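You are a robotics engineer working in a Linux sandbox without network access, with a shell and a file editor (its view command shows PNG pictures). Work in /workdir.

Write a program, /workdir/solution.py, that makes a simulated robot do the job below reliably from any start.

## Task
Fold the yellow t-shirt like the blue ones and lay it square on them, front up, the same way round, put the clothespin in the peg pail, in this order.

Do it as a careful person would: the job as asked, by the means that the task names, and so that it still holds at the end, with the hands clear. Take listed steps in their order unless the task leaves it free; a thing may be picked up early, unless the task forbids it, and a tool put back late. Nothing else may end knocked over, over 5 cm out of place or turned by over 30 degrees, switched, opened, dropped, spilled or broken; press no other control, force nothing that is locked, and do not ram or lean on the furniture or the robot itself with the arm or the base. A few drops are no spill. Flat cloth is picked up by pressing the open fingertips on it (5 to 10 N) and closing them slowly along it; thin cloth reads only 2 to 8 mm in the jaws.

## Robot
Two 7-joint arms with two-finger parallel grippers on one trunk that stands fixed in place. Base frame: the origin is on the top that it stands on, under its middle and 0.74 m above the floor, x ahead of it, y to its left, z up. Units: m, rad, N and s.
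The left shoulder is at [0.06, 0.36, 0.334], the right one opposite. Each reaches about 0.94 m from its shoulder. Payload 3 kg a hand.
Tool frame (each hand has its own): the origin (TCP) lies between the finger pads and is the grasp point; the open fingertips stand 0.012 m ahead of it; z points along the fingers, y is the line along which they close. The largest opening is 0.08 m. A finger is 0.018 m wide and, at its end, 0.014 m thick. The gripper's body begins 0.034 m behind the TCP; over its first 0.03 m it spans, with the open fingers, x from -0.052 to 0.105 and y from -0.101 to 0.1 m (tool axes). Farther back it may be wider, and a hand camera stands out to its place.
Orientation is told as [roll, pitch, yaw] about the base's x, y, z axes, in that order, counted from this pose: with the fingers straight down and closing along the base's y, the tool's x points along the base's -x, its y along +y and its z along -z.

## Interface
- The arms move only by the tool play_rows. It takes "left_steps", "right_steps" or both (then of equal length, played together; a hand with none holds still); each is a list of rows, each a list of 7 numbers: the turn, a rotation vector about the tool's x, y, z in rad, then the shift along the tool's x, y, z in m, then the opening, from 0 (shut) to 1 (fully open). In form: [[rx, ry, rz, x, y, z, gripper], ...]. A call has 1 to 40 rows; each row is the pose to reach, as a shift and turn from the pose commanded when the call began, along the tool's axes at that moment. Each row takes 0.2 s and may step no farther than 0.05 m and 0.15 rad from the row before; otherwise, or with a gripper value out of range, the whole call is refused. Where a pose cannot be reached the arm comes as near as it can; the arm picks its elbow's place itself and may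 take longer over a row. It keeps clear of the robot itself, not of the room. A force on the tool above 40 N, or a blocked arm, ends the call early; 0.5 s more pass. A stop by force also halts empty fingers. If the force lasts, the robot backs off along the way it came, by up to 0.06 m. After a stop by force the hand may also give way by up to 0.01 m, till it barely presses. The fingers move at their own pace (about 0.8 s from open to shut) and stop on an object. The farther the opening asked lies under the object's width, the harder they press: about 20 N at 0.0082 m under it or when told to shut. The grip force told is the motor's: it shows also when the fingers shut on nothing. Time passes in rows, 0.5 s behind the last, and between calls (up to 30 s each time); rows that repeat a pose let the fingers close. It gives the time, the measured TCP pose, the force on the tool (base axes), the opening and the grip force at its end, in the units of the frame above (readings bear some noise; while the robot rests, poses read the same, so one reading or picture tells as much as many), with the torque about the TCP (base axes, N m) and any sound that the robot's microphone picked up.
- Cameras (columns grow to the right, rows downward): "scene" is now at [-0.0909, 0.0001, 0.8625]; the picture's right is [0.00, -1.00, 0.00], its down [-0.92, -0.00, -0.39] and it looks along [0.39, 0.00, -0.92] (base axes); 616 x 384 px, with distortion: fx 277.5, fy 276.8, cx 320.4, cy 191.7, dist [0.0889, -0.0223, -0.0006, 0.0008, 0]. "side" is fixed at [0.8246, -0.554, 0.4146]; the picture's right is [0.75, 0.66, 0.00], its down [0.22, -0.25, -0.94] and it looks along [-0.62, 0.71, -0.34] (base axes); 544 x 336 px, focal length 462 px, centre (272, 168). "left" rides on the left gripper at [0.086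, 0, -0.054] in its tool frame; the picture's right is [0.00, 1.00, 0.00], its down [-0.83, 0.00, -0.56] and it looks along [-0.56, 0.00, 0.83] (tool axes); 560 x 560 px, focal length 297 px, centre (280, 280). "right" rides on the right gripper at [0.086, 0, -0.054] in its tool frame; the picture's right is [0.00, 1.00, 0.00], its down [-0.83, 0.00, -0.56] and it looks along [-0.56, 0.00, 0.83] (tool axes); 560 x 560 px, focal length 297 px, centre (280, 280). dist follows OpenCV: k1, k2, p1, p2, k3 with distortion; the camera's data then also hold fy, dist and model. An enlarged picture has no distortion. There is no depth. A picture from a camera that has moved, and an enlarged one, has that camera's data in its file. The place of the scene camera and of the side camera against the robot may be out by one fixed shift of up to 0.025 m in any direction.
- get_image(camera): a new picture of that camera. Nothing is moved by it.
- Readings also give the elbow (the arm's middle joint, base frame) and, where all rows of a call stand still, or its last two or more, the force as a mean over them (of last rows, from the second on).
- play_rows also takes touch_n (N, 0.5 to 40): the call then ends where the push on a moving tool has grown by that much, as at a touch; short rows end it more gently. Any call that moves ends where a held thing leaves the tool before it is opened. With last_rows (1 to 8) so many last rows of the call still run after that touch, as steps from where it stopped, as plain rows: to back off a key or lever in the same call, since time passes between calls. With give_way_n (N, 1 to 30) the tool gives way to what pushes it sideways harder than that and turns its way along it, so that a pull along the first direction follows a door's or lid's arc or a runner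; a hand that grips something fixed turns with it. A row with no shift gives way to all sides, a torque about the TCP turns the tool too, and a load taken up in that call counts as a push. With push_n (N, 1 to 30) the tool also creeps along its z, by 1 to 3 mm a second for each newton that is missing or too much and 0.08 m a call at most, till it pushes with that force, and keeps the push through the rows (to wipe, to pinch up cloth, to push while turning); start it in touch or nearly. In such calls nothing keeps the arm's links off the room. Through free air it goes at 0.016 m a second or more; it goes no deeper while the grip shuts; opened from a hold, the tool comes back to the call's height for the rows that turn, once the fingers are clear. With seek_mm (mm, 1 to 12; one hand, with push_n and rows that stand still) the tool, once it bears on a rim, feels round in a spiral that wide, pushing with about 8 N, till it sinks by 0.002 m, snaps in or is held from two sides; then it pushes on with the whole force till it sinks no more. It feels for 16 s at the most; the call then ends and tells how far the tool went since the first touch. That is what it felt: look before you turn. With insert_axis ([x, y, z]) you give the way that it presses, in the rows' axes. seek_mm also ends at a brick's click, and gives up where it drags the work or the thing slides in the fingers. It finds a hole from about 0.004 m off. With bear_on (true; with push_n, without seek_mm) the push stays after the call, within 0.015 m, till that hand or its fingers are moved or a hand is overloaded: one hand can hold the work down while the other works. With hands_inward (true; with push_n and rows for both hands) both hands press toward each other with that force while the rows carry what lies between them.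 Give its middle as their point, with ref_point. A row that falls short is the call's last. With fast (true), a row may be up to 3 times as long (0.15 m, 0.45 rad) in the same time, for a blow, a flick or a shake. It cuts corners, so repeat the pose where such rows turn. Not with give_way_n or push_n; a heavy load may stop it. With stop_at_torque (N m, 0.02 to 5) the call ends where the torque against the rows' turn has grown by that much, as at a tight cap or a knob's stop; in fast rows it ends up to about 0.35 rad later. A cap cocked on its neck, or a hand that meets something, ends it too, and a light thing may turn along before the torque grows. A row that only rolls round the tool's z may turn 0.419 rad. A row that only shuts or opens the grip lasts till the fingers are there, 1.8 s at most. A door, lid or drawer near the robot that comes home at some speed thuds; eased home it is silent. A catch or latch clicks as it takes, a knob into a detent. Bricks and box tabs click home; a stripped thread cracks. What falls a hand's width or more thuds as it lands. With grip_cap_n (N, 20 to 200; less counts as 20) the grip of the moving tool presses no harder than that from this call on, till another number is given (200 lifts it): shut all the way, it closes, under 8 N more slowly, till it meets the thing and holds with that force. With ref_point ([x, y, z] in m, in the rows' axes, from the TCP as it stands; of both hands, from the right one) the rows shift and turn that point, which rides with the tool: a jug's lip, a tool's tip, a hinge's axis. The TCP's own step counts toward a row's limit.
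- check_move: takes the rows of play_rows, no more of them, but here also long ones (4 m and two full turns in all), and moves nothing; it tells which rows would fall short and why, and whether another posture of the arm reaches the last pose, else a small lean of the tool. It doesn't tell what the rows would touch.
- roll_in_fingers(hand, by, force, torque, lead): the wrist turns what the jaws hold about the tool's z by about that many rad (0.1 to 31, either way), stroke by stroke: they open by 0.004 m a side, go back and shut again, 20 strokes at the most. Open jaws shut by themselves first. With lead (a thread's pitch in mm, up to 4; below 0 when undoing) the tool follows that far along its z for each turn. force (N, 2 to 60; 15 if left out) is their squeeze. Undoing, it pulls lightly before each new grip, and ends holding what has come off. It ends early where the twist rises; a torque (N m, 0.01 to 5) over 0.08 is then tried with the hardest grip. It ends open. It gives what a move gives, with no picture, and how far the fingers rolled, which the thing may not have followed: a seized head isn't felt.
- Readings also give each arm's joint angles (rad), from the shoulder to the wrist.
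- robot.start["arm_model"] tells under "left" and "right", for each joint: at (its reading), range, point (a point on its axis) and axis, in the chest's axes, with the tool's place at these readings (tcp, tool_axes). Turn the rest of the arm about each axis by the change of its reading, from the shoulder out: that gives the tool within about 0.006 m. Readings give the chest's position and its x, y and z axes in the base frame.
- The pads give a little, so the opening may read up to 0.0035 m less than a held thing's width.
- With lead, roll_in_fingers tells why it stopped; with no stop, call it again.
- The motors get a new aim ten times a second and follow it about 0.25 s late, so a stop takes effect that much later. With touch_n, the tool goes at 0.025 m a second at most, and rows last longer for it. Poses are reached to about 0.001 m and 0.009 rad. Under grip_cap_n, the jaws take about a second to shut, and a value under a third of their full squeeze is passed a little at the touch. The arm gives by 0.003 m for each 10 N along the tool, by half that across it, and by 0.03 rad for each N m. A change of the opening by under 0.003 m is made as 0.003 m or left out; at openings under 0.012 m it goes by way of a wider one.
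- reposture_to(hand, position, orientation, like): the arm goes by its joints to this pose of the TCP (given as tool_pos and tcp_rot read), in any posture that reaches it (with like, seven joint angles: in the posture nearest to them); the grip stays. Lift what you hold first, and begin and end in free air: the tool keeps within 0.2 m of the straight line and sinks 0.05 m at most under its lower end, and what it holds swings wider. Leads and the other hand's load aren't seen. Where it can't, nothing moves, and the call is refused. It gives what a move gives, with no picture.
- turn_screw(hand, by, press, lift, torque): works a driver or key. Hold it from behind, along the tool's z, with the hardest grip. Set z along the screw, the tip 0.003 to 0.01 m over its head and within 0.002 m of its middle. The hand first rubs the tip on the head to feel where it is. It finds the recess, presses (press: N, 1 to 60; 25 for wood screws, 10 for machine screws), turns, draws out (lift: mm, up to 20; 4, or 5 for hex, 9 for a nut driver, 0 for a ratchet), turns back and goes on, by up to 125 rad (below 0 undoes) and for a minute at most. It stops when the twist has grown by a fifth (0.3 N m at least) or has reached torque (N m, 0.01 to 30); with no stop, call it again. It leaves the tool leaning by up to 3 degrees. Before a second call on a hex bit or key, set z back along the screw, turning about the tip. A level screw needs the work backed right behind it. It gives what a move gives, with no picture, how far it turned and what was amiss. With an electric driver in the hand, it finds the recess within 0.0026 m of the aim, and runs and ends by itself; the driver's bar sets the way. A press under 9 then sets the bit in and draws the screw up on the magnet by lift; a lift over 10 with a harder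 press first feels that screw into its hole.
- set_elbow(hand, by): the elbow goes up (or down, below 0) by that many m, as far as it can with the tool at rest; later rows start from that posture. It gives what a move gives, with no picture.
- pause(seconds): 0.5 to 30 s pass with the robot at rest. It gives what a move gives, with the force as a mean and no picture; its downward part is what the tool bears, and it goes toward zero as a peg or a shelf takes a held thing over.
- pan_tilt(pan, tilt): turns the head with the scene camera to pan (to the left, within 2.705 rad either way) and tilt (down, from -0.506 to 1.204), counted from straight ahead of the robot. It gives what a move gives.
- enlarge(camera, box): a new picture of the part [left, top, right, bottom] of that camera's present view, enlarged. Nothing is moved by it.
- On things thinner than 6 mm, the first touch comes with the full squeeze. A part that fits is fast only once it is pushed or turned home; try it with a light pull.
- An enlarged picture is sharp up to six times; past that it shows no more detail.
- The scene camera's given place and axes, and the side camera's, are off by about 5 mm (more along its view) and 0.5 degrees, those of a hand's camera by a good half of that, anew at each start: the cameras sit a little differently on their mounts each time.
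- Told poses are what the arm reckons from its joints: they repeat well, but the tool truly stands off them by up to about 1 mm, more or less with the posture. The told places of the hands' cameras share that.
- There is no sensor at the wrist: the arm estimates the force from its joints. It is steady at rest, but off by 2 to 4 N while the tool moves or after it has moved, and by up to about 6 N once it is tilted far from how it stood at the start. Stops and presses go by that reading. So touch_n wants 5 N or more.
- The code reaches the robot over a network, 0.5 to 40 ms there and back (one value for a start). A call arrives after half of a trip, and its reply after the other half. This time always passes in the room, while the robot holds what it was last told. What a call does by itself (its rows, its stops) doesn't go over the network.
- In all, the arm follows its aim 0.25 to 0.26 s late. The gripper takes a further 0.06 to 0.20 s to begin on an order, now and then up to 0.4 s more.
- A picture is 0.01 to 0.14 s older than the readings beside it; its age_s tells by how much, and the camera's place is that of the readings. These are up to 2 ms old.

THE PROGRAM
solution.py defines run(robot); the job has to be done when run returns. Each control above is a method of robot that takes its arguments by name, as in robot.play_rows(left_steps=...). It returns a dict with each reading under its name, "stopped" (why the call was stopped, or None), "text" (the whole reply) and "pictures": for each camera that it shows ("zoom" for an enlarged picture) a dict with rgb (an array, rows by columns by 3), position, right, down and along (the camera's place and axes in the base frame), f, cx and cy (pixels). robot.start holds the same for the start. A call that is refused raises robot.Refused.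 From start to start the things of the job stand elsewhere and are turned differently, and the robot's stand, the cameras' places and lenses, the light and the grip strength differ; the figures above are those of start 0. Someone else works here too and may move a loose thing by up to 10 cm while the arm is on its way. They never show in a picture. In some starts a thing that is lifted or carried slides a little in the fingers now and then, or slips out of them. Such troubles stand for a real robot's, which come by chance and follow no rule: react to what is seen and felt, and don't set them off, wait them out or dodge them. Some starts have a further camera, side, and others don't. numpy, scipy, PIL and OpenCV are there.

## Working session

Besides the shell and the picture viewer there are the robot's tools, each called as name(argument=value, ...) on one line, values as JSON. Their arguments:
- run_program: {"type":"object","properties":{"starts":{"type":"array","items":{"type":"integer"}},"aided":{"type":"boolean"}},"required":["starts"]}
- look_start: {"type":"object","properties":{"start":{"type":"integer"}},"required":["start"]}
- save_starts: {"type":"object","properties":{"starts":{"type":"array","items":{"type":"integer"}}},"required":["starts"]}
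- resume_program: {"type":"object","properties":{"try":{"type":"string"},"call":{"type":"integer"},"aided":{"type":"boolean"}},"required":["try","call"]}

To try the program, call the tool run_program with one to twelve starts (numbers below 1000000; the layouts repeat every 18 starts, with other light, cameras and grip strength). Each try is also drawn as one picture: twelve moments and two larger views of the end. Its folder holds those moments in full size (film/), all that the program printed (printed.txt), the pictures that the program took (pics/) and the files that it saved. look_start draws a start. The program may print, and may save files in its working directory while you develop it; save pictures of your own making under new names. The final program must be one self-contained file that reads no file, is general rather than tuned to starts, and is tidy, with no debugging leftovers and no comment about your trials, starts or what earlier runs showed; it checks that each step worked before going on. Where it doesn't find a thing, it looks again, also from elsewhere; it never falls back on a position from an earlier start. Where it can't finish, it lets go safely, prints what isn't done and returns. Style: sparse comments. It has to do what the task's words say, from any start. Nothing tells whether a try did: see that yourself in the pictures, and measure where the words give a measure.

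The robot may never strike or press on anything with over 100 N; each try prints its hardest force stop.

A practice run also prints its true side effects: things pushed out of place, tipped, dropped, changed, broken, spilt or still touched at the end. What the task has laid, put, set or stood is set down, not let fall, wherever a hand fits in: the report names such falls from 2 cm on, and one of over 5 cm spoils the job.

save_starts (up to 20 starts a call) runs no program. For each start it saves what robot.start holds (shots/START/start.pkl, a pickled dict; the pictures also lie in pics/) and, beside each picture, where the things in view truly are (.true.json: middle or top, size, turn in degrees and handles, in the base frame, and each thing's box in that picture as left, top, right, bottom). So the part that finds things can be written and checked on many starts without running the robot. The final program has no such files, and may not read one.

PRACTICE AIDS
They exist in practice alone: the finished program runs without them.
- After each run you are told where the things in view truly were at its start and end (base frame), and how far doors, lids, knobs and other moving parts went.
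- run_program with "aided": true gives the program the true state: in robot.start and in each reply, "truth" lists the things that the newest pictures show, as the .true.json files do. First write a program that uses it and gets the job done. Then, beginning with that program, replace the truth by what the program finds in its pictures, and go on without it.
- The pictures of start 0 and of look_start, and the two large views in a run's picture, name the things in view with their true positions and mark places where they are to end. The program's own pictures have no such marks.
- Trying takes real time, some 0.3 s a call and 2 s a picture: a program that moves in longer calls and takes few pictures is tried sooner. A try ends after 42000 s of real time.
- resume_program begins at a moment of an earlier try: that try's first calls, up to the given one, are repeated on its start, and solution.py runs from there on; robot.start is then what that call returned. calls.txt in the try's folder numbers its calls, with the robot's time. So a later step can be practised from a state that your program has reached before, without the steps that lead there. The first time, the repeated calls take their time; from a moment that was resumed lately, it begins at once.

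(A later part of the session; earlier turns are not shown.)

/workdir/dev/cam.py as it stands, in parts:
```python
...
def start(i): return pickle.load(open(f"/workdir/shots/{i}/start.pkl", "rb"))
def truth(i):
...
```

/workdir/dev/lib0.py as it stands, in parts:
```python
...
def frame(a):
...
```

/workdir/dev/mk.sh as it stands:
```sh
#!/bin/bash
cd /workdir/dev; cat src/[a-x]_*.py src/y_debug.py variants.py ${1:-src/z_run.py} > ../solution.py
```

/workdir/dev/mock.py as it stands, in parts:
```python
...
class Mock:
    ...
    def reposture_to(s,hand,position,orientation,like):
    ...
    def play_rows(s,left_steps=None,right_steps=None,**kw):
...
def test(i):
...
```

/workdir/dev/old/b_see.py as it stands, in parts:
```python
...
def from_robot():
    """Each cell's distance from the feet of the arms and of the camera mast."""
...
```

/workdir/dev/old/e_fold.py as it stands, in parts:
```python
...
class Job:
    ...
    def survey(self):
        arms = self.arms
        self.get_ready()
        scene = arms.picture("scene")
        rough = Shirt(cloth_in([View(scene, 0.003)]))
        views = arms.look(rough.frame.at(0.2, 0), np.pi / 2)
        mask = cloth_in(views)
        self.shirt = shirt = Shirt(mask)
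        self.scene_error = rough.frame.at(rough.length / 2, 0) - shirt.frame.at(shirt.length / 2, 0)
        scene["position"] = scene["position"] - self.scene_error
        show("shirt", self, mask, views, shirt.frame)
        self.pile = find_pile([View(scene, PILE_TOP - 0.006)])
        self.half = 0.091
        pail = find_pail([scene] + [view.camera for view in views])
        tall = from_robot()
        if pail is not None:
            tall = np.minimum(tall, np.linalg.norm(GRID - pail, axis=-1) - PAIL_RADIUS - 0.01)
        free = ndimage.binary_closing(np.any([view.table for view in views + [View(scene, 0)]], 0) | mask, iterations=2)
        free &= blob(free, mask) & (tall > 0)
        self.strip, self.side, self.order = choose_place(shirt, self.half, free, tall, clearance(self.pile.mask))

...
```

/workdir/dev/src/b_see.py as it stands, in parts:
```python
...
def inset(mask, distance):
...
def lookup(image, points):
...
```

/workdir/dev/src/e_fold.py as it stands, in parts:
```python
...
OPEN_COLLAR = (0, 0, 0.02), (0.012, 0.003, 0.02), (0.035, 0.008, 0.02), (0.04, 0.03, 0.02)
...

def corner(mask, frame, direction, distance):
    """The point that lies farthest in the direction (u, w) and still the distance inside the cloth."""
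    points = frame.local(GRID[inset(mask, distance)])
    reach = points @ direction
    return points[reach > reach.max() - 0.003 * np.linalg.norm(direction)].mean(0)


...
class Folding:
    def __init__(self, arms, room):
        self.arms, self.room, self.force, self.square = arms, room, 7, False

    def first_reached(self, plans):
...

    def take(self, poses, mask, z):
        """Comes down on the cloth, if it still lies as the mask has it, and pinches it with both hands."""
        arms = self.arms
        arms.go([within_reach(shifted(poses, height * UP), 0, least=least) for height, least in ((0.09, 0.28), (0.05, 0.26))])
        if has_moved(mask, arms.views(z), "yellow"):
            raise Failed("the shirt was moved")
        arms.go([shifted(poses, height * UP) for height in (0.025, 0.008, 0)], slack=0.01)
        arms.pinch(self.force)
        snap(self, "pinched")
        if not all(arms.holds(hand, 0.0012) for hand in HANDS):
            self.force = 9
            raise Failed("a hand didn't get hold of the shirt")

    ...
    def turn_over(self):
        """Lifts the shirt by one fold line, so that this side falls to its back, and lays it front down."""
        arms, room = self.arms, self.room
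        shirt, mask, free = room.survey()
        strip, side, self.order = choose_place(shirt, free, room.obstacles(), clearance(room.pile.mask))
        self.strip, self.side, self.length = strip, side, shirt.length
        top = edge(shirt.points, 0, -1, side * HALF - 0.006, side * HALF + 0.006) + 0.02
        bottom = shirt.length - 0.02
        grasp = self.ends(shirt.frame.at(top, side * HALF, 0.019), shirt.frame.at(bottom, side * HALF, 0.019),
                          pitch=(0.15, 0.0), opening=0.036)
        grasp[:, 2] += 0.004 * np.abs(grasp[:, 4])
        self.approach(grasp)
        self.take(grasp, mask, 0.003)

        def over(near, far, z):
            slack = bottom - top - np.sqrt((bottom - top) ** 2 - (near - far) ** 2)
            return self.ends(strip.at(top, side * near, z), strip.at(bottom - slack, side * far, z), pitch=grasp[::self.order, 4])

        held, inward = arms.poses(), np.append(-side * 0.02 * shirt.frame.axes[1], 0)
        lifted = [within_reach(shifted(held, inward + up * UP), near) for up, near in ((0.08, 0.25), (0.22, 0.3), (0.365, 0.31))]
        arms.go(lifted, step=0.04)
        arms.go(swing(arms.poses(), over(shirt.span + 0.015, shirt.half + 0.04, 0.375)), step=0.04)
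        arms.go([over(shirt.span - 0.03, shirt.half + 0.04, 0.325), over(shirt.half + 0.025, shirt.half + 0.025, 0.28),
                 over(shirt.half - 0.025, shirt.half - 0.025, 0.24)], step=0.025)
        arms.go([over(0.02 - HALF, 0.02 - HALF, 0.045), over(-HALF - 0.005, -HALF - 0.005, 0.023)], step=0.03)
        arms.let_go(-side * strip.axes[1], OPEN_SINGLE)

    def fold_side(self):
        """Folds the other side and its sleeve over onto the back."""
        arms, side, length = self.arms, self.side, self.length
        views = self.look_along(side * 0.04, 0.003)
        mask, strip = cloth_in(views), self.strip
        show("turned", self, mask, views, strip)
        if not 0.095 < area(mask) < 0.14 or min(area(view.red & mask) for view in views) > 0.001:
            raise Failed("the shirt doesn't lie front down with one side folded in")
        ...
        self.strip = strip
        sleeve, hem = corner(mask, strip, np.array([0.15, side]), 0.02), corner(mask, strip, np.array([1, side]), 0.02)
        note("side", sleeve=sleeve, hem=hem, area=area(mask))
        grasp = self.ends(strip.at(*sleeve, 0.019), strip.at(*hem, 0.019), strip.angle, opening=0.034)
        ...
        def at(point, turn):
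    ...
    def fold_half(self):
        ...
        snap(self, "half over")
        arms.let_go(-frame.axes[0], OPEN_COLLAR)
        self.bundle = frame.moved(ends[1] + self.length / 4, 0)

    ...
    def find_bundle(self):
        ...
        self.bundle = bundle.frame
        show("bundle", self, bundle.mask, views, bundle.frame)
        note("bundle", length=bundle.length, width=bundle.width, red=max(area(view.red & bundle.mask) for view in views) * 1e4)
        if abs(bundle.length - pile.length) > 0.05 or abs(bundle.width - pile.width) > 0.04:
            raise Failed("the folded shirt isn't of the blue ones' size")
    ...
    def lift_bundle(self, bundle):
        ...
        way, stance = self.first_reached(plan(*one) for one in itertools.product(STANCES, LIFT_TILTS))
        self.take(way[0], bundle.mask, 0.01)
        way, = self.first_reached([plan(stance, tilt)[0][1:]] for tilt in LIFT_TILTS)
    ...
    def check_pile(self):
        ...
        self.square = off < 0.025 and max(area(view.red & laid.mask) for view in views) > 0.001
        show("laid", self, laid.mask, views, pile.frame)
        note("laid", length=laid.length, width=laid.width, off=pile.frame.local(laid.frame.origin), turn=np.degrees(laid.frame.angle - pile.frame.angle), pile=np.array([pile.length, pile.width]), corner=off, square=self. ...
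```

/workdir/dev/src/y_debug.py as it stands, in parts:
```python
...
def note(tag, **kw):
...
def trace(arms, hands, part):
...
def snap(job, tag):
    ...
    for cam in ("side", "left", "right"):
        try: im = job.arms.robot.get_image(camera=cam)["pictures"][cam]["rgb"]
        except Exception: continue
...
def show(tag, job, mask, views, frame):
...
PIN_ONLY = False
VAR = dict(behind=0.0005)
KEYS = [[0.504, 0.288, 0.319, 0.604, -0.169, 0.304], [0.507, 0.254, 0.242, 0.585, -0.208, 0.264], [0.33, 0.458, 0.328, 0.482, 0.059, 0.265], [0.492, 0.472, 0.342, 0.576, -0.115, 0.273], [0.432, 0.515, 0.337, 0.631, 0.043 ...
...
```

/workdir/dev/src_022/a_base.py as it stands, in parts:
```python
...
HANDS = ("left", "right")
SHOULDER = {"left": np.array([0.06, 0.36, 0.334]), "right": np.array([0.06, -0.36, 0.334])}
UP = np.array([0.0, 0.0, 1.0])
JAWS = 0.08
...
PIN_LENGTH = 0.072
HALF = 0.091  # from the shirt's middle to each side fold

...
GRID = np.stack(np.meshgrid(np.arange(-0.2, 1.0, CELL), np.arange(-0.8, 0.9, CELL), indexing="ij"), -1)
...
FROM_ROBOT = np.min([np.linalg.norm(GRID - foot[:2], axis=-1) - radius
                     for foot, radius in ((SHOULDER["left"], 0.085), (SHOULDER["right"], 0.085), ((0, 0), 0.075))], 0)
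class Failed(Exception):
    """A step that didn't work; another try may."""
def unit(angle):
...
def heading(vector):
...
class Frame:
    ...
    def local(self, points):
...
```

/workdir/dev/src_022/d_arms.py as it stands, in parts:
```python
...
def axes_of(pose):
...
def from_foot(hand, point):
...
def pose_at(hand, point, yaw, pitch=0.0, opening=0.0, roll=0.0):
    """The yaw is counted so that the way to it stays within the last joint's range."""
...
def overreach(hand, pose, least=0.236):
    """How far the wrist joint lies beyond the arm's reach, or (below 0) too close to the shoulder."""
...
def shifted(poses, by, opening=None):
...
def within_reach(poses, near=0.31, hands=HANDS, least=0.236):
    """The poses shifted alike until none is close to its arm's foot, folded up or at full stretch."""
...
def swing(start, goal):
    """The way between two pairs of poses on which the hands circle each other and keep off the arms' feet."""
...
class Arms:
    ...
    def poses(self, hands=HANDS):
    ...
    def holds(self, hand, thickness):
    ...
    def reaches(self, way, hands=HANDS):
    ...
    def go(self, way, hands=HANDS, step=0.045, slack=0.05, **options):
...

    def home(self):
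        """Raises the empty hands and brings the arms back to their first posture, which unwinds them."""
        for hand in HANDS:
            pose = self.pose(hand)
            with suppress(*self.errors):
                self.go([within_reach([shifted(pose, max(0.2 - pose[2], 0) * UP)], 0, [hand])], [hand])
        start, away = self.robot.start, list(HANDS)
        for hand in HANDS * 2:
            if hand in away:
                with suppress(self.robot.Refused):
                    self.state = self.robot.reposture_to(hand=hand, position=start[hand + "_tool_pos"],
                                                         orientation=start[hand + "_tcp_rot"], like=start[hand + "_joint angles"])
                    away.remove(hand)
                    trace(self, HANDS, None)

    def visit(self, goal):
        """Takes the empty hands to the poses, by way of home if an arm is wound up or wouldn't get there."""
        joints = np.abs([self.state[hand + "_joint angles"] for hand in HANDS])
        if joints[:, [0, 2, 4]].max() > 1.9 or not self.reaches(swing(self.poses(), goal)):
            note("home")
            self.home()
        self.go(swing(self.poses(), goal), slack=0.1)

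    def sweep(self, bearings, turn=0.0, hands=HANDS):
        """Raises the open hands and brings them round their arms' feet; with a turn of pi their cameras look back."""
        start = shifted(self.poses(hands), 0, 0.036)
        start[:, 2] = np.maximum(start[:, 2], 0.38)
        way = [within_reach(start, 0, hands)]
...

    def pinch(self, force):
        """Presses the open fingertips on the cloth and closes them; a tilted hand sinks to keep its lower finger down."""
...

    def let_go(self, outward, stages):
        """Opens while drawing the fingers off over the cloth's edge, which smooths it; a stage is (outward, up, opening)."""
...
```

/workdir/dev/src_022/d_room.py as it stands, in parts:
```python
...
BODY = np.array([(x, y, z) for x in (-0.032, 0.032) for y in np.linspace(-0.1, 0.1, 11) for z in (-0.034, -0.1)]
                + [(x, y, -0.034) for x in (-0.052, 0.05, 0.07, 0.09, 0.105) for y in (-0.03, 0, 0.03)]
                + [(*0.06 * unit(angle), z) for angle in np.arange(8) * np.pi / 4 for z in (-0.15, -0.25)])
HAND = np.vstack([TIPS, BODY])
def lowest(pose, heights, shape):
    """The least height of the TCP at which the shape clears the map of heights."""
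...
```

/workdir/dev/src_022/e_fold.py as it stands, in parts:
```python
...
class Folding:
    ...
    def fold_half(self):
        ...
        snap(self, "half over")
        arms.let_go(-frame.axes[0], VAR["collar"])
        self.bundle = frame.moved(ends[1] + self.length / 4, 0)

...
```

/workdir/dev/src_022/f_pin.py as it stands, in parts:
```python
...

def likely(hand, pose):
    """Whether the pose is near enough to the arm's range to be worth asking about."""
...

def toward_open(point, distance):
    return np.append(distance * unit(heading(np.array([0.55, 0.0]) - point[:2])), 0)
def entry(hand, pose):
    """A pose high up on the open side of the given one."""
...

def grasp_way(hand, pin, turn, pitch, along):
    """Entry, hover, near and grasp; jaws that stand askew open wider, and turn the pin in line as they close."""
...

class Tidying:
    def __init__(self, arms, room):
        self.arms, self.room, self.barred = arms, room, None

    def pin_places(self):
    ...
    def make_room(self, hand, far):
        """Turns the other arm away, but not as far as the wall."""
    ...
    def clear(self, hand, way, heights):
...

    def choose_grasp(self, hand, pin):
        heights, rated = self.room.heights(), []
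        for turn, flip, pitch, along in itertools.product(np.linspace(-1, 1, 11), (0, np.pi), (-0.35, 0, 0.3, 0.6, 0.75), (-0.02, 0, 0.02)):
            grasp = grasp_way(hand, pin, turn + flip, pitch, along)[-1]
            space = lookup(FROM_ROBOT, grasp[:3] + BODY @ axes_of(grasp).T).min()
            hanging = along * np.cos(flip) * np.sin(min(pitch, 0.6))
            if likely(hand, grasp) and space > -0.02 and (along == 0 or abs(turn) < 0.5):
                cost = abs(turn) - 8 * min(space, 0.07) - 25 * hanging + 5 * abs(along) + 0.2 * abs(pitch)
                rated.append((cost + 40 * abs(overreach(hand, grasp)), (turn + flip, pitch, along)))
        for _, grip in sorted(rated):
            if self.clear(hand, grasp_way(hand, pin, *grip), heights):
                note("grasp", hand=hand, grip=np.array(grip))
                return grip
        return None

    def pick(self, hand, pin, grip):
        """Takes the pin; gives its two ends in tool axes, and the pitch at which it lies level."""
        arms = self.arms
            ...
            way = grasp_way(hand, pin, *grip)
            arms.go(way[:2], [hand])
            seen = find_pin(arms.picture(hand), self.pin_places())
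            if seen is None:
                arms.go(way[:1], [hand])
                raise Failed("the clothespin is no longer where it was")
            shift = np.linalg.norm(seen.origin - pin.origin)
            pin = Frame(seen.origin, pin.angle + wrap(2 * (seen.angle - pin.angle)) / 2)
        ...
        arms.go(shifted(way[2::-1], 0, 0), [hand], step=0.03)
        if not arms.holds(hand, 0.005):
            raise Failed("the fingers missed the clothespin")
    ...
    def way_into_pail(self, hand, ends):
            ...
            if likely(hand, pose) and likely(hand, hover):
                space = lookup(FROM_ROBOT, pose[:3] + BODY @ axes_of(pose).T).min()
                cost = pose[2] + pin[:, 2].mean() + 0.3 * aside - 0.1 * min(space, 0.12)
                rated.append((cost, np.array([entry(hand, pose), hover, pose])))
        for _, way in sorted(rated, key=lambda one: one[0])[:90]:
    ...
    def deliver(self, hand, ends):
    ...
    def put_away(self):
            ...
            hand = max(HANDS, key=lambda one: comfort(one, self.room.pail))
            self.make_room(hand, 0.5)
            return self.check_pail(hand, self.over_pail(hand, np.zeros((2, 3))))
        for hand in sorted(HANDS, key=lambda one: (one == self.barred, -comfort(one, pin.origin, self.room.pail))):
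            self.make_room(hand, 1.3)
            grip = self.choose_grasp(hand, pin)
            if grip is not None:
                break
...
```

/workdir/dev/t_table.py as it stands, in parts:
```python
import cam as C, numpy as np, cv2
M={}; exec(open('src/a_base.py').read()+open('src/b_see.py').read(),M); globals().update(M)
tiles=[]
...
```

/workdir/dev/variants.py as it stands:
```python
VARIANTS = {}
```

View /workdir/pics/sheet.png

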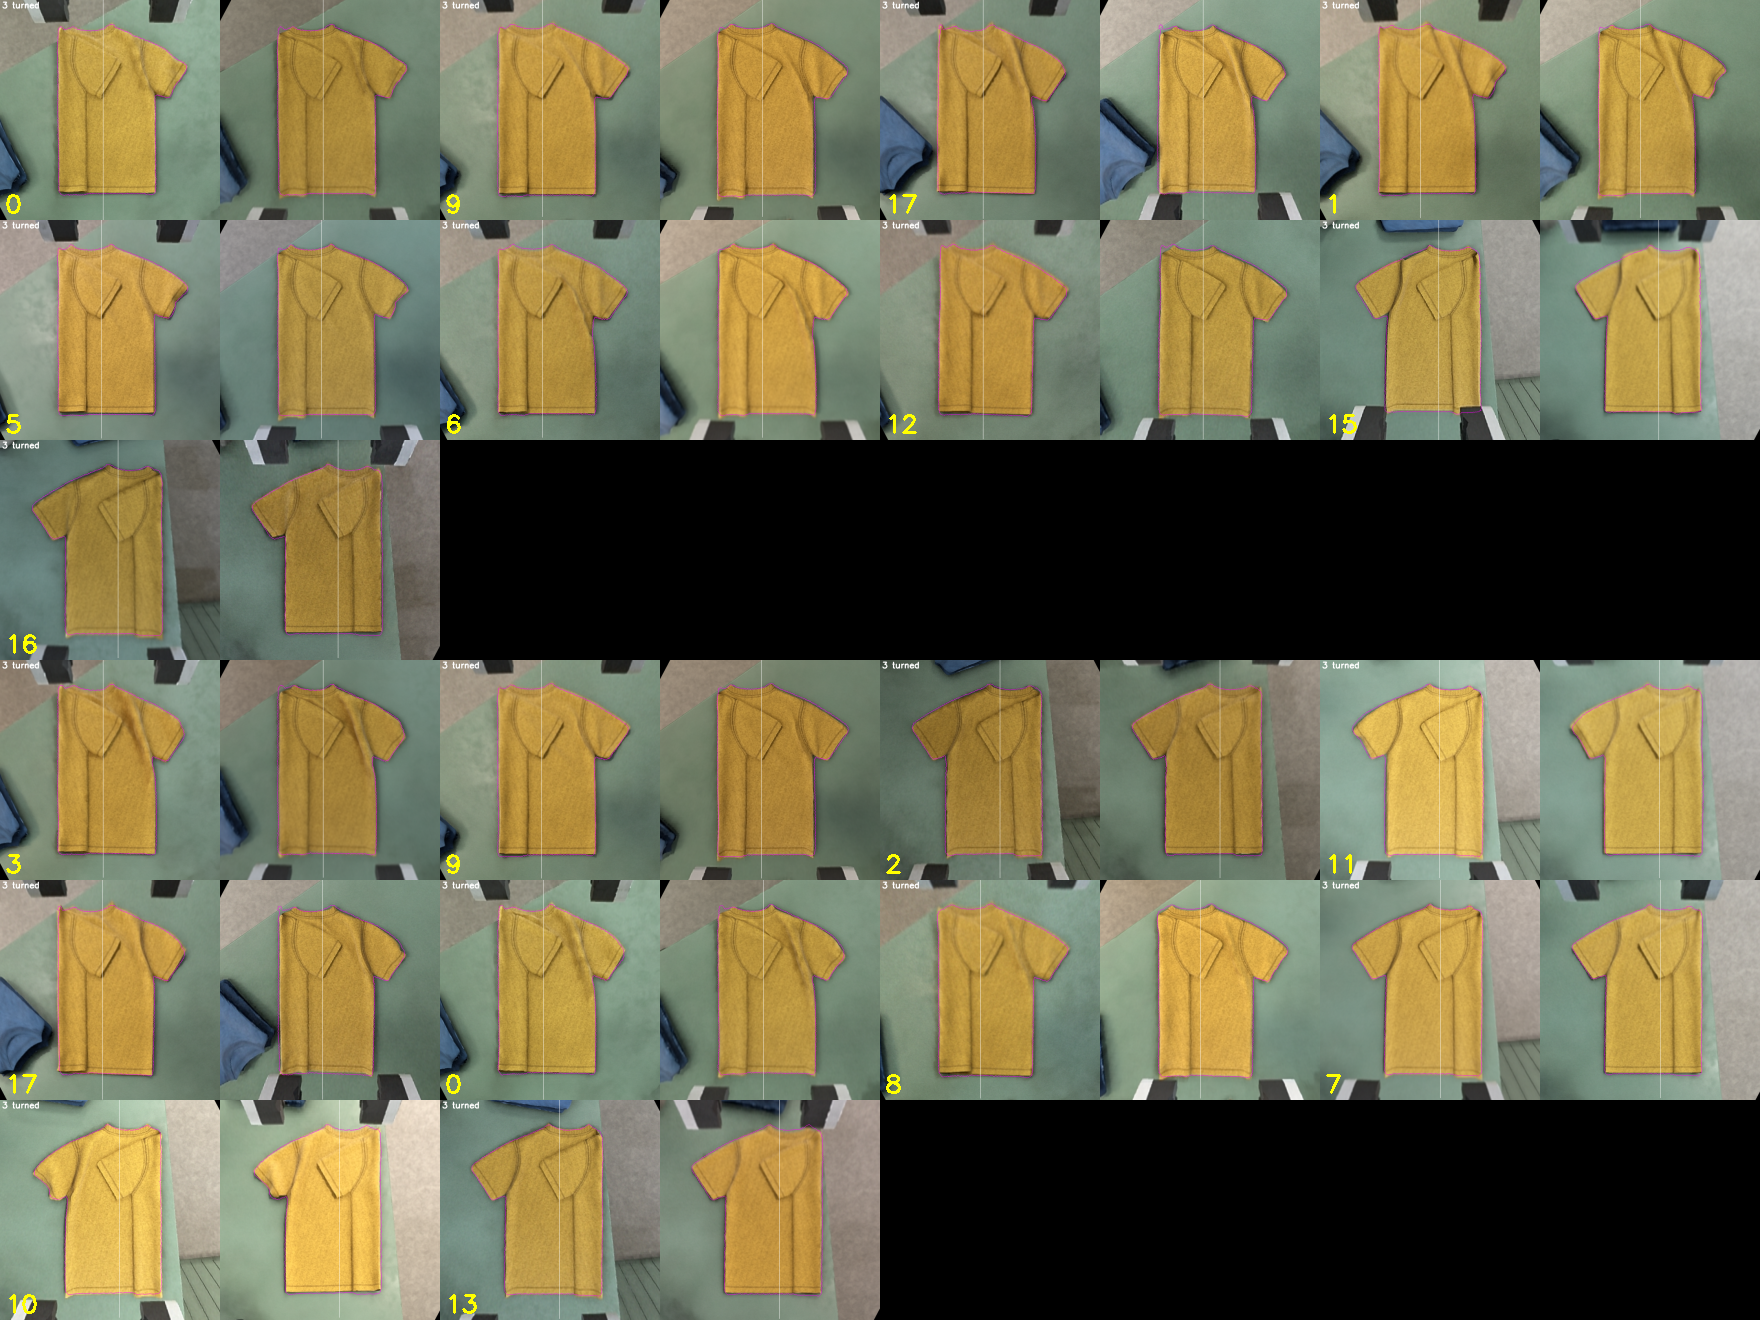

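```bash
cd /workdir/runs; grep "stop=stopped" 02[13]_start*/log.txt | sed 's/wall=[0-9]* //; s/; the commanded.*//; s/(the readings.*//' | cut -c1-170; echo; for s in 12 17; do echo == $s; sed -n '/## laid/,$p' 023_start$s/log.txt | grep -v "pin?\|## check\|TEXT\|^righ\|## pail" | awk '/^t=/{t=$1} /^    [lr] /{if ($0 ~ /op 0.0[01]/ || $0 ~ /err 0.[1-9]/ || $0 ~ /err 0.0[2-9]/) print t, substr($0,1,150); next} !/^t=/{print}' | cut -c1-170 | head -48; done
```

```text
021_start0/log.txt:t=125.7 rows=5 stop=stopped in row 5 (right hand): the force on the tool changed by as much as was asked
021_start0/log.txt:t=126.9 rows=1 stop=stopped in row 1 (right hand): the force on the tool changed by as much as was asked
021_start0/log.txt:t=128.0 rows=1 stop=stopped in row 1 (right hand): the force on the tool changed by as much as was asked
021_start3/log.txt:t=83.8 rows=5 stop=stopped in row 1 (left hand): the arm was blocked (hand on something outside)
021_start8/log.txt:t=19.2 rows=0 stop=stopped in row 8 (right hand): the force on the tool passed its limit at 40 N 
021_start9/log.txt:t=87.0 rows=19 stop=stopped in row 1 (left hand): the arm was blocked (arm near the other arm)
021_start9/log.txt:t=150.4 rows=5 stop=stopped in row 5 (left hand): the force on the tool changed by as much as was asked
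021_start9/log.txt:t=151.6 rows=1 stop=stopped in row 1 (left hand): the force on the tool changed by as much as was asked
021_start9/log.txt:t=152.7 rows=1 stop=stopped in row 1 (left hand): the force on the tool changed by as much as was asked
023_start0/log.txt:t=19.3 rows=0 stop=stopped in row 8 (right hand): the force on the tool passed its limit at 40 N 
023_start1/log.txt:t=88.3 rows=18 stop=stopped in row 17 (left hand): the arm was blocked (arm near the other arm)
023_start14/log.txt:t=18.2 rows=0 stop=stopped in row 5 (right hand): the force on the tool passed its limit at 40 N 
023_start14/log.txt:t=82.2 rows=6 stop=stopped in row 2 (left hand): the arm was blocked (hand on the other arm)
023_start14/log.txt:t=112.4 rows=6 stop=stopped in row 2 (left hand): the arm was blocked (hand on the other arm)
023_start14/log.txt:t=142.9 rows=6 stop=stopped in row 2 (left hand): the arm was blocked (hand on the other arm)
023_start15/log.txt:t=168.9 rows=4 stop=stopped in row 4 (left hand): the force on the tool changed by as much as was asked
023_start15/log.txt:t=194.6 rows=15 stop=stopped in row 15 (left hand): the arm was blocked
023_start15/log.txt:t=222.0 rows=15 stop=stopped in row 15 (left hand): the arm was blocked
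023_start15/log.txt:t=248.2 rows=15 stop=stopped in row 15 (left hand): the force on the tool passed its limit at 40 N 
023_start15/log.txt:t=275.0 rows=16 stop=stopped in row 16 (left hand): the force on the tool passed its limit at 40 N 
023_start17/log.txt:t=167.7 rows=11 stop=stopped in row 4 (right hand): the held thing left the tool

== 12
## laid length=0.203 width=0.184 off=[0.005, 0.001] turn=2.872 pile=[0.211, 0.186] corner=0.013 square=True
## grasp hand=right grip=[0.0, 0.0, -0.02]
## pin at=[0.073, 0.188] angle=39.094 shift=0.007
-- snap 14 pin grasped
put away: the fingers missed the clothespin
-- snap 15 failed
## grasp hand=right grip=[0.2, -0.35, -0.02]
## pin at=[0.165, 0.206] angle=40.601 shift=0.002
t=200.5     r [0.15, 0.193, 0.016, -0.01, -0.351, 0.911]  err 0.000/0.01 F [-1.0, -0.0, 0.0] op 0.0113 q [1.16, 0.63, 0.15, 2.14, -1.38, 0.23, 1.7] e [0.15, -
-- snap 16 pin grasped
t=204.2     r [0.313, 0.116, 0.219, 0.005, -0.349, 0.908]  err 0.001/0.00 F [1.0, -0.0, -0.0] op 0.0113 q [0.52, 0.04, 0.55, 2.47, -0.25, 0.29, 0.38] e [0.11,
## release fall=0.039 pose=[0.243, 0.315, 0.056, 0.0, 0.0, 2.618, 0.0]
t=213.3     r [0.242, 0.315, 0.132, -0.004, 0.0, 2.615]  err 0.001/0.00 F [-0.0, -1.0, 1.0] op 0.0113 q [0.83, 0.79, 0.59, 1.57, -0.52, 0.94, -1.02] e [0.21, 
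-- snap 17 over pail
t=215.0     r [0.245, 0.311, 0.076, 0.003, 0.004, 2.625]  err 0.000/0.01 F [0.0, -1.0, 1.0] op 0.0113 q [0.85, 0.88, 0.55, 1.56, -0.56, 0.86, -1.02] e [0.22, 
t=216.2     r [0.245, 0.31, 0.056, -0.002, -0.002, 2.616]  err 0.000/0.00 F [0.0, -0.0, 0.0] op 0.0113 q [0.86, 0.91, 0.53, 1.56, -0.57, 0.83, -1.0] e [0.22, 
the shirt is on the pile and the clothespin is in the pail
== 17
## laid length=0.213 width=0.176 off=[0.001, -0.001] turn=2.743 pile=[0.21, 0.185] corner=0.010 square=True
## grasp hand=right grip=[-0.2, -0.35, -0.02]
## pin at=[0.016, 0.2] angle=147.529 shift=0.009
t=166.4     r [0.033, 0.189, 0.016, -0.003, -0.349, 2.377]  err 0.000/0.00 F [-1.0, -0.0, 1.0] op 0.0113 q [1.18, 0.64, 0.43, 2.29, 0.42, 0.02, -1.29] e [0.12
-- snap 14 pin grasped
t=167.7     r [0.055, 0.172, 0.08, -0.003, -0.349, 2.377]  err 0.208/0.00 F [-3.0, 1.0, -0.0] op 0.0 q [1.09, 0.43, 0.48, 2.4, 0.49, 0.14, -1.34] e [0.12, -0.
put away: a move was stopped: stopped in row 4 (right hand): the held thing left the tool; the commanded pose is now the measured one
-- snap 15 failed
## grasp hand=right grip=[0.0, -0.35, 0.0]
## pin at=[0.022, 0.199] angle=135.000 shift=0.009
## grasp hand=right grip=[3.142, 0.3, -0.02]
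## pin at=[0.02, 0.204] angle=135.000 shift=0.006
t=209.7     r [0.034, 0.188, 0.016, 0.007, 0.299, 5.499]  err 0.001/0.01 F [-2.0, -0.0, 1.0] op 0.0113 q [0.42, 1.15, 1.01, 2.15, -1.51, 0.59, -3.06] e [0.31,
-- snap 16 pin grasped
t=212.7     r [0.204, 0.128, 0.22, -0.002, 0.304, -0.787]  err 0.001/0.00 F [-3.0, -1.0, -1.0] op 0.0112 q [-0.33, 1.01, 1.59, 2.36, -1.0, 0.92, -3.62] e [0.3
t=220.6     r [0.299, 0.093, 0.22, 0.0, 0.296, -0.787]  err 0.309/1.39 F [-2.0, -1.0, 1.0] op 0.0112 q [-0.42, 1.72, 1.76, 2.26, -1.42, 1.55, -3.65] e [0.38, 
put away: a hand didn't get where it should
-- snap 17 failed
t=223.4     r [0.296, 0.093, 0.169, -0.002, 0.299, -0.804]  err 0.114/0.02 F [-3.0, -0.0, 2.0] op 0.0112 q [-0.45, 1.74, 1.64, 2.29, -1.5, 1.47, -3.64] e [0.3
## grasp hand=left grip=[0.0, 0.3, 0.0]
## pin at=[0.274, 0.111] angle=133.025 shift=0.012
-- snap 18 pin grasped
put away: the fingers missed the clothespin
-- snap 19 failed
## grasp hand=left grip=[0.0, 0.3, 0.0]
## pin at=[0.272, 0.11] angle=133.025 shift=0.011
## grasp hand=left grip=[0.0, 0.0, 0.0]
## pin at=[0.273, 0.108] angle=133.025 shift=0.002
t=294.1     l [0.273, 0.109, 0.013, -0.002, 0.009, -3.962]  err 0.000/0.01 F [1.0, 0.0, -1.0] op 0.0114 q [0.88, 0.32, 0.01, 2.87, 0.11, -0.06, -3.18] e [0.17
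-- snap 20 pin grasped
t=297.0     l [0.441, 0.043, 0.22, 0.002, -0.005, -3.962]  err 0.001/0.00 F [1.0, 1.0, -2.0] op 0.0114 q [0.91, 0.01, -0.22, 2.38, 0.0, 0.76, -3.27] e [0.12, 
## release fall=0.077 pose=[0.258, 0.37, 0.084, -0.2, 0.6, -1.047, 0.0]
t=306.9     l [0.256, 0.37, 0.13, -0.206, 0.598, -1.047]  err 0.002/0.01 F [0.0, 0.0, -2.0] op 0.0114 q [0.38, -0.29, -0.22, 2.99, -0.41, 1.05, -0.48] e [0.05
-- snap 21 over pail
t=308.4     l [0.262, 0.37, 0.104, -0.195, 0.597, -1.042]  err 0.001/0.01 F [-1.0, 2.0, -3.0] op 0.0114 q [0.37, -0.17, -0.23, 2.97, -0.44, 0.93, -0.46] e [0.
t=309.5     l [0.26, 0.37, 0.084, -0.197, 0.599, -1.051]  err 0.000/0.00 F [-0.0, 2.0, -2.0] op 0.0114 q [0.37, -0.08, -0.22, 2.97, -0.45, 0.85, -0.44] e [0.1
the shirt is on the pile and the clothespin is in the pail
```

```bash
cd /workdir/runs; sed -n '/## laid/,/snap 14/p' 023_start5/log.txt | grep -v "^t=\|^    [lr] " | cut -c1-220 | sort | uniq -c | sort -rn | head -14; cd ../dev; cat cam.py | head -30; python - <<'EOF'
import cam as C, numpy as np
for i in range(18):
    t=C.truth(i); print(i, np.round(t['pin']['centre'][:2],3), round(t['pin']['yaw']), np.round(t['pail']['centre'][:2],3), np.round(t['pile']['centre'][:2],2), 'r_left %.3f'%np.linalg.norm(np.array(t['pin']['centre'][:2])-[.06,.36]), 'pail r %.3f'%np.linalg.norm(np.array(t['pail']['centre'][:2])-[.06,.36]))
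import pickle
s=C.start(0); print(s['arm_model']['left'])
EOF
```

```text
      1 put away: neither hand reaches the clothespin
      1 -- snap 14 failed
      1 ## pin? at=[0.077, 0.2] sides=[0.024, 0.026] ring=0.642 allowed=1.000
      1 ## pin? at=[0.076, 0.227] sides=[0.016, 0.066] ring=0.981 allowed=1.000
      1 ## pail at=[0.206, 0.248] score=0.952
      1 ## laid length=0.210 width=0.181 off=[0.002, 0.001] turn=1.118 pile=[0.212, 0.187] corner=0.006 square=True
      1 ## check text=right hand would fall short: row 31, 32 (row 31: the arm would meet the robot's body; short by 0.041 m and 0.0 rad; no clear posture reaches the last pose from here; it d
      1 ## check text=right hand would fall short: row 18, 19 (row 18: the arm would meet the robot's body; short by 0.041 m and 0.0 rad; no clear posture reaches the last pose from here)
      1 ## check text=right hand would fall short: row 18, 19 (row 18: the arm would meet the robot's body; short by 0.014 m and 0.0 rad; no clear posture reaches the last pose from here; it d
import numpy as np, cv2, pickle, json, glob
from PIL import Image
def project(cam, pts):
    d = np.asarray(pts, float) - cam["position"]
    depth = np.maximum(d @ cam["along"], 1e-3)
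    x, y = d @ cam["right"] / depth, d @ cam["down"] / depth
    if cam.get("dist") is not None:
        k1, k2, p1, p2, k3 = cam["dist"]
        r2 = np.minimum(x * x + y * y, 3.0)
        k = 1 + r2 * (k1 + r2 * (k2 + r2 * k3))
        x, y = x * k + 2 * p1 * x * y + p2 * (r2 + 2 * x * x), y * k + p1 * (r2 + 2 * y * y) + 2 * p2 * x * y
    return np.stack([cam["cx"] + cam["f"] * x, cam["cy"] + cam.get("fy", cam["f"]) * y], -1)
def topdown(cam, z, x0, x1, y0, y1, res):
    X, Y = np.meshgrid(np.arange(x1, x0, -res), np.arange(y1, y0, -res), indexing="ij")
    uv = project(cam, np.stack([X, Y, np.full_like(X, z)], -1)).astype(np.float32)
    return cv2.remap(cam["rgb"], uv[..., 0], uv[..., 1], cv2.INTER_LINEAR)
def load(path):
    c = json.load(open(path[:-4] + ".json"))
    for k in ("position", "right", "down", "along"): c[k] = np.array(c[k])
    c["rgb"] = np.array(Image.open(path).convert("RGB"))
    return c
def start(i): return pickle.load(open(f"/workdir/shots/{i}/start.pkl", "rb"))
def truth(i):
    th = {}
    for f in sorted(glob.glob(f"/workdir/shots/{i}/pics/*.true.json")):
        for t in json.load(open(f))["things"]: th[(t["name"], tuple(t["centre"]))] = t
    th = list(th.values())
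    g = lambda n: sorted([t for t in th if n in t["name"]], key=lambda t: -t["centre"][2])[0]
    return dict(shirt=g("yellow"), pile=g("blue"), pail=g("pail"), pin=g("clothespin"))
0 [0.006 0.215] -131 [0.199 0.224] [0.49 0.24] r_left 0.155 pail r 0.194
1 [0.085 0.127] -64 [0.218 0.263] [0.48 0.23] r_left 0.234 pail r 0.185
2 [0.26  0.461] 21 [0.48  0.533] [0.66 0.34] r_left 0.224 pail r 0.454
3 [0.002 0.194] 46 [0.248 0.344] [0.52 0.28] r_left 0.176 pail r 0.189
4 [0.031 0.178] -93 [0.252 0.304] [0.49 0.42] r_left 0.184 pail r 0.200
5 [0.077 0.225] 90 [0.209 0.248] [0.5  0.32] r_left 0.136 pail r 0.186
6 [0.171 0.106] -157 [0.197 0.24 ] [0.44 0.29] r_left 0.277 pail r 0.182
7 [0.219 0.595] 127 [0.41  0.525] [0.7  0.37] r_left 0.284 pail r 0.387
8 [0.126 0.07 ] -74 [0.231 0.306] [0.48 0.32] r_left 0.297 pail r 0.179
9 [0.152 0.052] 74 [0.195 0.238] [0.5  0.29] r_left 0.321 pail r 0.182
10 [0.298 0.483] -27 [0.406 0.596] [0.6  0.41] r_left 0.268 pail r 0.419
11 [0.28 0.48] 73 [0.493 0.562] [0.68 0.4 ] r_left 0.251 pail r 0.478
12 [0.074 0.193] -140 [0.232 0.315] [0.49 0.34] r_left 0.168 pail r 0.178
13 [0.273 0.488] 107 [0.449 0.504] [0.67 0.32] r_left 0.249 pail r 0.415
14 [0.197 0.093] -135 [0.249 0.316] [0.49 0.25] r_left 0.300 pail r 0.194
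15 [0.335 0.507] 33 [0.478 0.486] [0.67 0.3 ] r_left 0.312 pail r 0.437
16 [0.202 0.533] -102 [0.479 0.499] [0.71 0.33] r_left 0.224 pail r 0.441
17 [0.01  0.203] -32 [0.247 0.377] [0.49 0.22] r_left 0.165 pail r 0.188
{'at': [0.08116, -0.27698, 0.07487, 2.40786, 0.02356, 1.01037, 0.14067], 'range': [[-2.86234, 2.86234], [-1.72788, 1.72788], [-2.86234, 2.86234], [0.10472, 3.03687], [-2.86234, 2.86234], [-0.57596, 3.12414], [-3.64774, 2.07694]], 'point': [[0.06, 0.36, 0.0], [0.06, 0.36, 0.0], [-0.0261, 0.367, 0.304], [0.0523, 0.3544, 0.3265], [0.4174, 0.3008, 0.1921], [0.4174, 0.3008, 0.1921], [0.5045, 0.2885, 0.0851]], 'axis': [[0.0, 0.0, -1.0], [0.0811, 0.9967, 0.0], [0.2725, -0.0222, -0.9619], [0.1526, 0.9881, 0.0205], [-0.8385, 0.1185, 0.5318], [0.1402, 0.9901, 0.0005], [0.0003, -0.0005, 1.0]], 'slides': [False, False, False, False, False, False, False], 'tcp': [0.5045, 0.2886, -0.0149], 'tool_axes': [[-1.0, 0.0, 0.0003], [0.0, 1.0, 0.0005], [-0.0003, 0.0005, -1.0]]}
```

```bash
cd /workdir/dev; cp -r src src_023; python - <<'EOF'
import re
def sub(p,*pairs):
    s=open(p).read()
    for a,b in zip(pairs[::2],pairs[1::2]):
        assert s.count(a)==1,(p,a,s.count(a)); s=s.replace(a,b)
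    open(p,'w').write(s)
def between(p,a,b,new):
    s=open(p).read(); i=s.index(a); j=s.index(b,i) if b else len(s); open(p,'w').write(s[:i]+new+s[j:])
between('src/d_arms.py','    def home(self):','    def sweep(self','''    def home(self):
        """Raises the hands and takes the arms by their joints to a plain posture ahead."""
        for hand in HANDS:
            pose = self.pose(hand)
            with suppress(*self.errors):
                self.go([within_reach([shifted(pose, max(0.2 - pose[2], 0) * UP)], 0, [hand])], [hand])
        away = {"left": 0.0, "right": 0.3}
        for hand in HANDS * 2:
            if hand in away:
                bearing = away[hand]
                with suppress(self.robot.Refused):
                    self.state = self.robot.reposture_to(hand=hand, position=[*(SHOULDER[hand][:2] + 0.5 * unit(bearing)), 0.33],
                                                         orientation=[0, 0, bearing], like=[bearing, -0.2, 0, 2.3, 0, 1.05, 0])
                    del away[hand]
                    trace(self, HANDS, None)

    def wound_up(self):
        return np.abs([self.state[hand + "_joint angles"] for hand in HANDS])[:, [0, 2, 4]].max() > 1.5

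    def visit(self, goal):
        """Takes the empty hands to the poses, by way of home if an arm is wound up or wouldn't get there."""
        if self.wound_up() or not self.reaches(swing(self.poses(), goal)):
            note("home")
            self.home()
        self.go(swing(self.poses(), goal), slack=0.1)

''')
between('src/d_arms.py','    def pinch(self','    def let_go','''    def pinch(self, force, drift):
        """Presses the open fingertips on the cloth and closes them, going on after a snag.

        A tilted hand sinks to keep its lower finger down. With a unit drift, the finger on that side stands still.
        """
        for options in ({"push_n": force}, {"push_n": force}, {}):
            steps = {}
            for hand, pose in zip(HANDS, self.poses()):
                shift = pose[6] * (drift @ axes_of(pose) / 2 + abs(pose[3]) / 4 * UP)
                steps[hand + "_steps"] = [np.r_[0, 0, 0, shift * (1 - share), pose[6] / JAWS * share].tolist()
                                          for share in (1, 1, 1, 1, 0.7, 0.4, 0.1, 0)]
            self.state = self.robot.play_rows(**steps, **options)
            trace(self, HANDS, None)
            if not self.state["stopped"]:
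                break
            self.opening = {hand: self.state[hand + "_opening"] * (self.state[hand + "_opening"] > 0.012) for hand in HANDS}
        self.opening = dict.fromkeys(HANDS, 0.0)

''')
sub('src/e_fold.py',
'''        self.arms, self.room, self.force, self.square = arms, room, 7, False
''','''        self.arms, self.room, self.misses, self.square = arms, room, 0, False
''',
'''    def take(self, poses, mask, z):''','''    def take(self, poses, mask, z, thickness=(ONE_LAYER, ONE_LAYER), drift=(0, 0)):''',
'''        arms.pinch(self.force)
''','''        arms.pinch(9 if self.misses else 7, np.append(drift, 0))
''',
'''        if not all(arms.holds(hand, 0.0012) for hand in HANDS):
            self.force = 9
''','''        if not all(arms.holds(hand, least) for hand, least in zip(HANDS, thickness)):
            self.misses += 1
''',
'''        self.take(grasp, mask, 0.003)

        def over(''','''        # Front and back aren't joined at the hem, so both have to be in the pinch.
        self.take(grasp, mask, 0.003, (ONE_LAYER, TWO_LAYERS if self.misses < 2 else ONE_LAYER)[::self.order])

        def over(''',
'''def corner(mask, frame, direction, distance):
    """The point that lies farthest in the direction (u, w) and still the distance inside the cloth."""
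    points = frame.local(GRID[inset(mask, distance)])
    reach = points @ direction
    return points[reach > reach.max() - 0.003 * np.linalg.norm(direction)].mean(0)
''','''def corner(points, direction):
    """Where the points reach farthest in the direction."""
    if not len(points):
        raise Failed("the cloth's corner is not where it should be")
    reach = points @ direction
    return points[reach > reach.max() - 0.003 * np.linalg.norm(direction)].mean(0)
''',
'''        sleeve, hem = corner(mask, strip, np.array([0.15, side]), 0.02), corner(mask, strip, np.array([1, side]), 0.02)
''','''        inner = strip.local(GRID[inset(mask, 0.02)])
        sleeve = corner(inner[inner[:, 0] < 0.35 * length], np.array([0.15, side]))
        hem = corner(inner[inner[:, 0] > 0.85 * length], np.array([1, side]))
''',
'''        self.take(way[0], bundle.mask, 0.01)''','''        self.take(way[0], bundle.mask, 0.01, drift=frame.axes[0] * VAR["drift"])''',
'''        arms.let_go(-frame.axes[0], OPEN_COLLAR)
        self.bundle =''','''        arms.let_go(-frame.axes[0], VAR["collar"])
        self.bundle =''',
'''        show("bundle", self, bundle.mask, views, bundle.frame)
''','''        show("bundle", self, bundle.mask, views, bundle.frame)
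        snap(self, "folded")
''',
'''        show("laid", self, laid.mask, views, pile.frame)
''','''        show("laid", self, laid.mask, views, pile.frame)
        snap(self, "done")
''')
sub('src/a_base.py','''HALF = 0.091''','''ONE_LAYER, TWO_LAYERS, PIN_WIDTH = 0.0012, 0.0029, 0.005  # the least that the jaws read on them
HALF = 0.091''')
for p in ('src/d_arms.py','src/d_room.py','src/f_pin.py'):
    s=open(p).read(); s=s.replace('holds(hand, 0.0012)','holds(hand, ONE_LAYER)').replace('holds(hand, 0.005)','holds(hand, PIN_WIDTH)'); open(p,'w').write(s)
between('src/f_pin.py','def likely(','def toward_open','''def twist(hand, pose):
    """How far the hand is turned from having its camera toward its own foot."""
    return (pose[5] - heading(from_foot(hand, pose))) * (1 if hand == "left" else -1)


def likely(hand, pose):
    """Whether the pose is near enough to the arm's range to be worth asking about."""
    return abs(overreach(hand, pose)) < 0.015 and twist(hand, pose) < 1.75


def elbow_room(pose):
    """The distance of the gripper's body from the robot's feet."""
    return lookup(FROM_ROBOT, pose[:3] + BODY @ axes_of(pose).T).min()


'''.replace('elbow_room','from_robot'))
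between('src/f_pin.py','def grasp_way(','class Tidying','''def grasp_pose(hand, pin, turn, pitch, along):
    """Jaws that stand askew open wider, and turn the pin in line as they close."""
    z = 0.0015 + 0.012 * np.cos(pitch) + 0.009 * abs(np.sin(pitch))
    return pose_at(hand, pin.at(along, 0, z), pin.angle + turn, pitch, 0.034 + 0.03 * abs(np.sin(turn)))


def grasp_way(hand, pin, *grip):
    """Entry, hover, near and grasp."""
    grasp = grasp_pose(hand, pin, *grip)
    back = -axes_of(grasp)[:, 2]
    hover = within_reach([shifted(grasp, 0.06 * back)], 0, [hand])[0]
    return np.array([entry(hand, grasp), hover, shifted(grasp, 0.016 * back), grasp])


''')
between('src/f_pin.py','    def choose_grasp(','    def pick(','''    def choose_grasp(self, hand, pin):
        """The plainest turn, pitch and place along the pin that keeps the hand clear of everything."""
        heights, rated = self.room.heights(), []
        for turn, flip, pitch, along in itertools.product(np.linspace(-1, 1, 21), (0, np.pi), (-0.35, 0, 0.3, 0.6, 0.75), (-0.024, 0, 0.024)):
            grasp = grasp_pose(hand, pin, turn + flip, pitch, along)
            if likely(hand, grasp) and from_robot(grasp) > -0.02 and grasp[2] >= lowest(grasp, heights, HAND):
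                cost = abs(turn) + 0.3 * abs(pitch) + 10 * abs(along) + 0.12 * abs(twist(hand, grasp))
                cost += 40 * abs(overreach(hand, grasp)) + 4 * abs(overreach(hand, grasp, 0.33)) - 8 * min(from_robot(grasp), 0.07)
                cost += 2 * sum(np.abs(grasp - other)[3:6].max() < 0.6 for other in self.blocked[hand])
                rated.append((cost, (turn + flip, pitch, along)))
        for count, (_, grip) in enumerate(sorted(rated)[:120]):
            if self.clear(hand, grasp_way(hand, pin, *grip), heights):
                note("grasp", hand=hand, grip=np.array(grip), count=count, of=len(rated))
                return grip
        return None

''')
sub('src/f_pin.py',
'''        self.arms, self.room, self.barred = arms, room, None
''','''        self.arms, self.room = arms, room
        self.barred, self.blocked = None, {hand: [] for hand in HANDS}
''',
'''            arms.go(way[:2], [hand])
            seen = find_pin''','''            try:
                arms.go(way[:2], [hand])
            except Failed:
                self.blocked[hand].append(way[-1])
                raise
            seen = find_pin''',
'''                space = lookup(FROM_ROBOT, pose[:3] + BODY @ axes_of(pose).T).min()
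                cost = pose[2] + pin[:, 2].mean() + 0.3 * aside - 0.1 * min(space, 0.12)
''','''                cost = pose[2] + pin[:, 2].mean() + 0.3 * aside + 0.002 * abs(twist(hand, pose)) - 0.1 * min(from_robot(pose), 0.12)
''',
'''        try:
            self.make_room(hand, 0.5)
            return self.deliver(hand, ends)
        except Failed:
            if self.arms.holds(hand, PIN_WIDTH):
''','''        try:
            if self.arms.wound_up():
                self.arms.home()
            self.make_room(hand, 0.5)
            return self.deliver(hand, ends)
        except Failed:
            if self.arms.holds(hand, PIN_WIDTH):
                self.arms.home()
''')
between('src/y_debug.py','VAR = dict',None,'''VAR = dict(behind=0.0005, drift=1.0, collar=OPEN_COLLAR)
def setup(robot):
    if type(robot).__name__ != "Mock": sys.stdout = open("log.txt", "w", 1)
    here = np.array(robot.start["pictures"]["scene"]["position"])
    VAR.update(next((v for k, v in VARIANTS if np.linalg.norm(here - k) < 2e-4), OTHERS))
    note("variant", var=VAR)
''')
import cam as C, numpy as np
keys=[np.round(C.start(i)['pictures']['scene']['position'],5).tolist() for i in (17,15,16,7,0,14)]
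open('variants.py','w').write('''V1 = (0, 0, 0.02), (0.012, 0.003, 0.02), (0.035, 0.006, 0.02), (0.064, 0.004, 0.02), (0.068, 0.03, 0.02)
V2 = OPEN_COLLAR + ((0.03, 0.05, 0.02), (-0.02, 0.05, 0.012), (-0.02, 0.002, 0.012), (-0.008, 0.002, 0.04), (0.008, 0.002, 0.078), (0.012, 0.03, 0.078))
VARIANTS = [(k, dict(collar=V1)) for k in %r]
OTHERS = dict(collar=V2)
'''%keys)
EOF
./mk.sh; TAGS="grasp variant" python mock.py 0 5 15 16 17 2>&1 | cut -c1-200 | tail -30
```

```text
## grasp hand=right grip=[0.0, 0.0, 0.0] count=1 of=88
0 times [29.1, 13.9, 17.5, 26.1, 1.7, 32.8]
## grasp hand=right grip=[-0.6, -0.35, 0.0] count=0 of=22
5 times [28.9, 13.7, 17.5, 26.3, 1.7, 33.8]
## grasp hand=left grip=[0.0, 0.0, 0.0] count=1 of=130
15 times [27.5, 13.7, 17.3, 28.5, 1.7, 31.0]
## grasp hand=left grip=[-0.4, 0.75, 0.0] count=4 of=87
16 times [29.3, 13.7, 17.3, 29.7, 1.7, 35.9]
## grasp hand=right grip=[0.0, -0.35, 0.0] count=0 of=169
17 times [29.9, 13.7, 17.5, 25.9, 1.7, 28.8]
```

```bash
cd /workdir/dev; ./mk.sh; cat variants.py | cut -c1-200; cat > /tmp/mv.py <<'EOF'
import sys; sys.argv=['x','0','0']
sys.path.insert(0,'/workdir/dev')
import mock
mock.M['note']=lambda *a,**k:None
for v in ('V1','V2'):
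    mock.M['VAR']['collar']=mock.M[v]
    for i in (0,7,16,17): mock.test(i)
EOF
python /tmp/mv.py 2>&1 | cut -c1-200
```

```text
V1 = (0, 0, 0.02), (0.012, 0.003, 0.02), (0.035, 0.006, 0.02), (0.064, 0.004, 0.02), (0.068, 0.03, 0.02)
V2 = OPEN_COLLAR + ((0.03, 0.05, 0.02), (-0.02, 0.05, 0.012), (-0.02, 0.002, 0.012), (-0.008, 0.002, 0.04), (0.008, 0.002, 0.078), (0.012, 0.03, 0.078))
VARIANTS = [(k, dict(collar=V1)) for k in [[-0.092, 0.0134, 0.8627], [-0.0902, 0.0204, 0.865], [-0.0919, 0.0267, 0.8654], [-0.0941, 0.0328, 0.8658], [-0.0909, 0.0001, 0.8625], [-0.0835, -0.0049, 0.868
OTHERS = dict(collar=V2)
0 times [29.1, 13.9, 17.7, 26.1, 1.7, 32.8]
7 times [33.3, 24.1, 24.7, 38.5, 6.1, 40.5]
     7 ('put_away', 'left', np.float64(0.218), np.float64(0.306), -79, [0.27, 0.59, 0.12, 0.0, 0.0, 2.21])
16 times [29.3, 13.7, 17.7, 29.7, 1.7, 35.9]
17 times [29.9, 13.7, 17.7, 25.9, 1.7, 28.8]
0 times [29.1, 13.9, 19.1, 26.1, 1.7, 32.8]
7 times [33.3, 24.1, 25.9, 38.5, 6.1, 40.5]
     7 ('put_away', 'left', np.float64(0.218), np.float64(0.306), -79, [0.27, 0.59, 0.12, 0.0, 0.0, 2.21])
16 times [29.3, 13.7, 18.9, 29.7, 1.7, 35.9]
17 times [29.9, 13.7, 19.1, 25.9, 1.7, 28.8]
```

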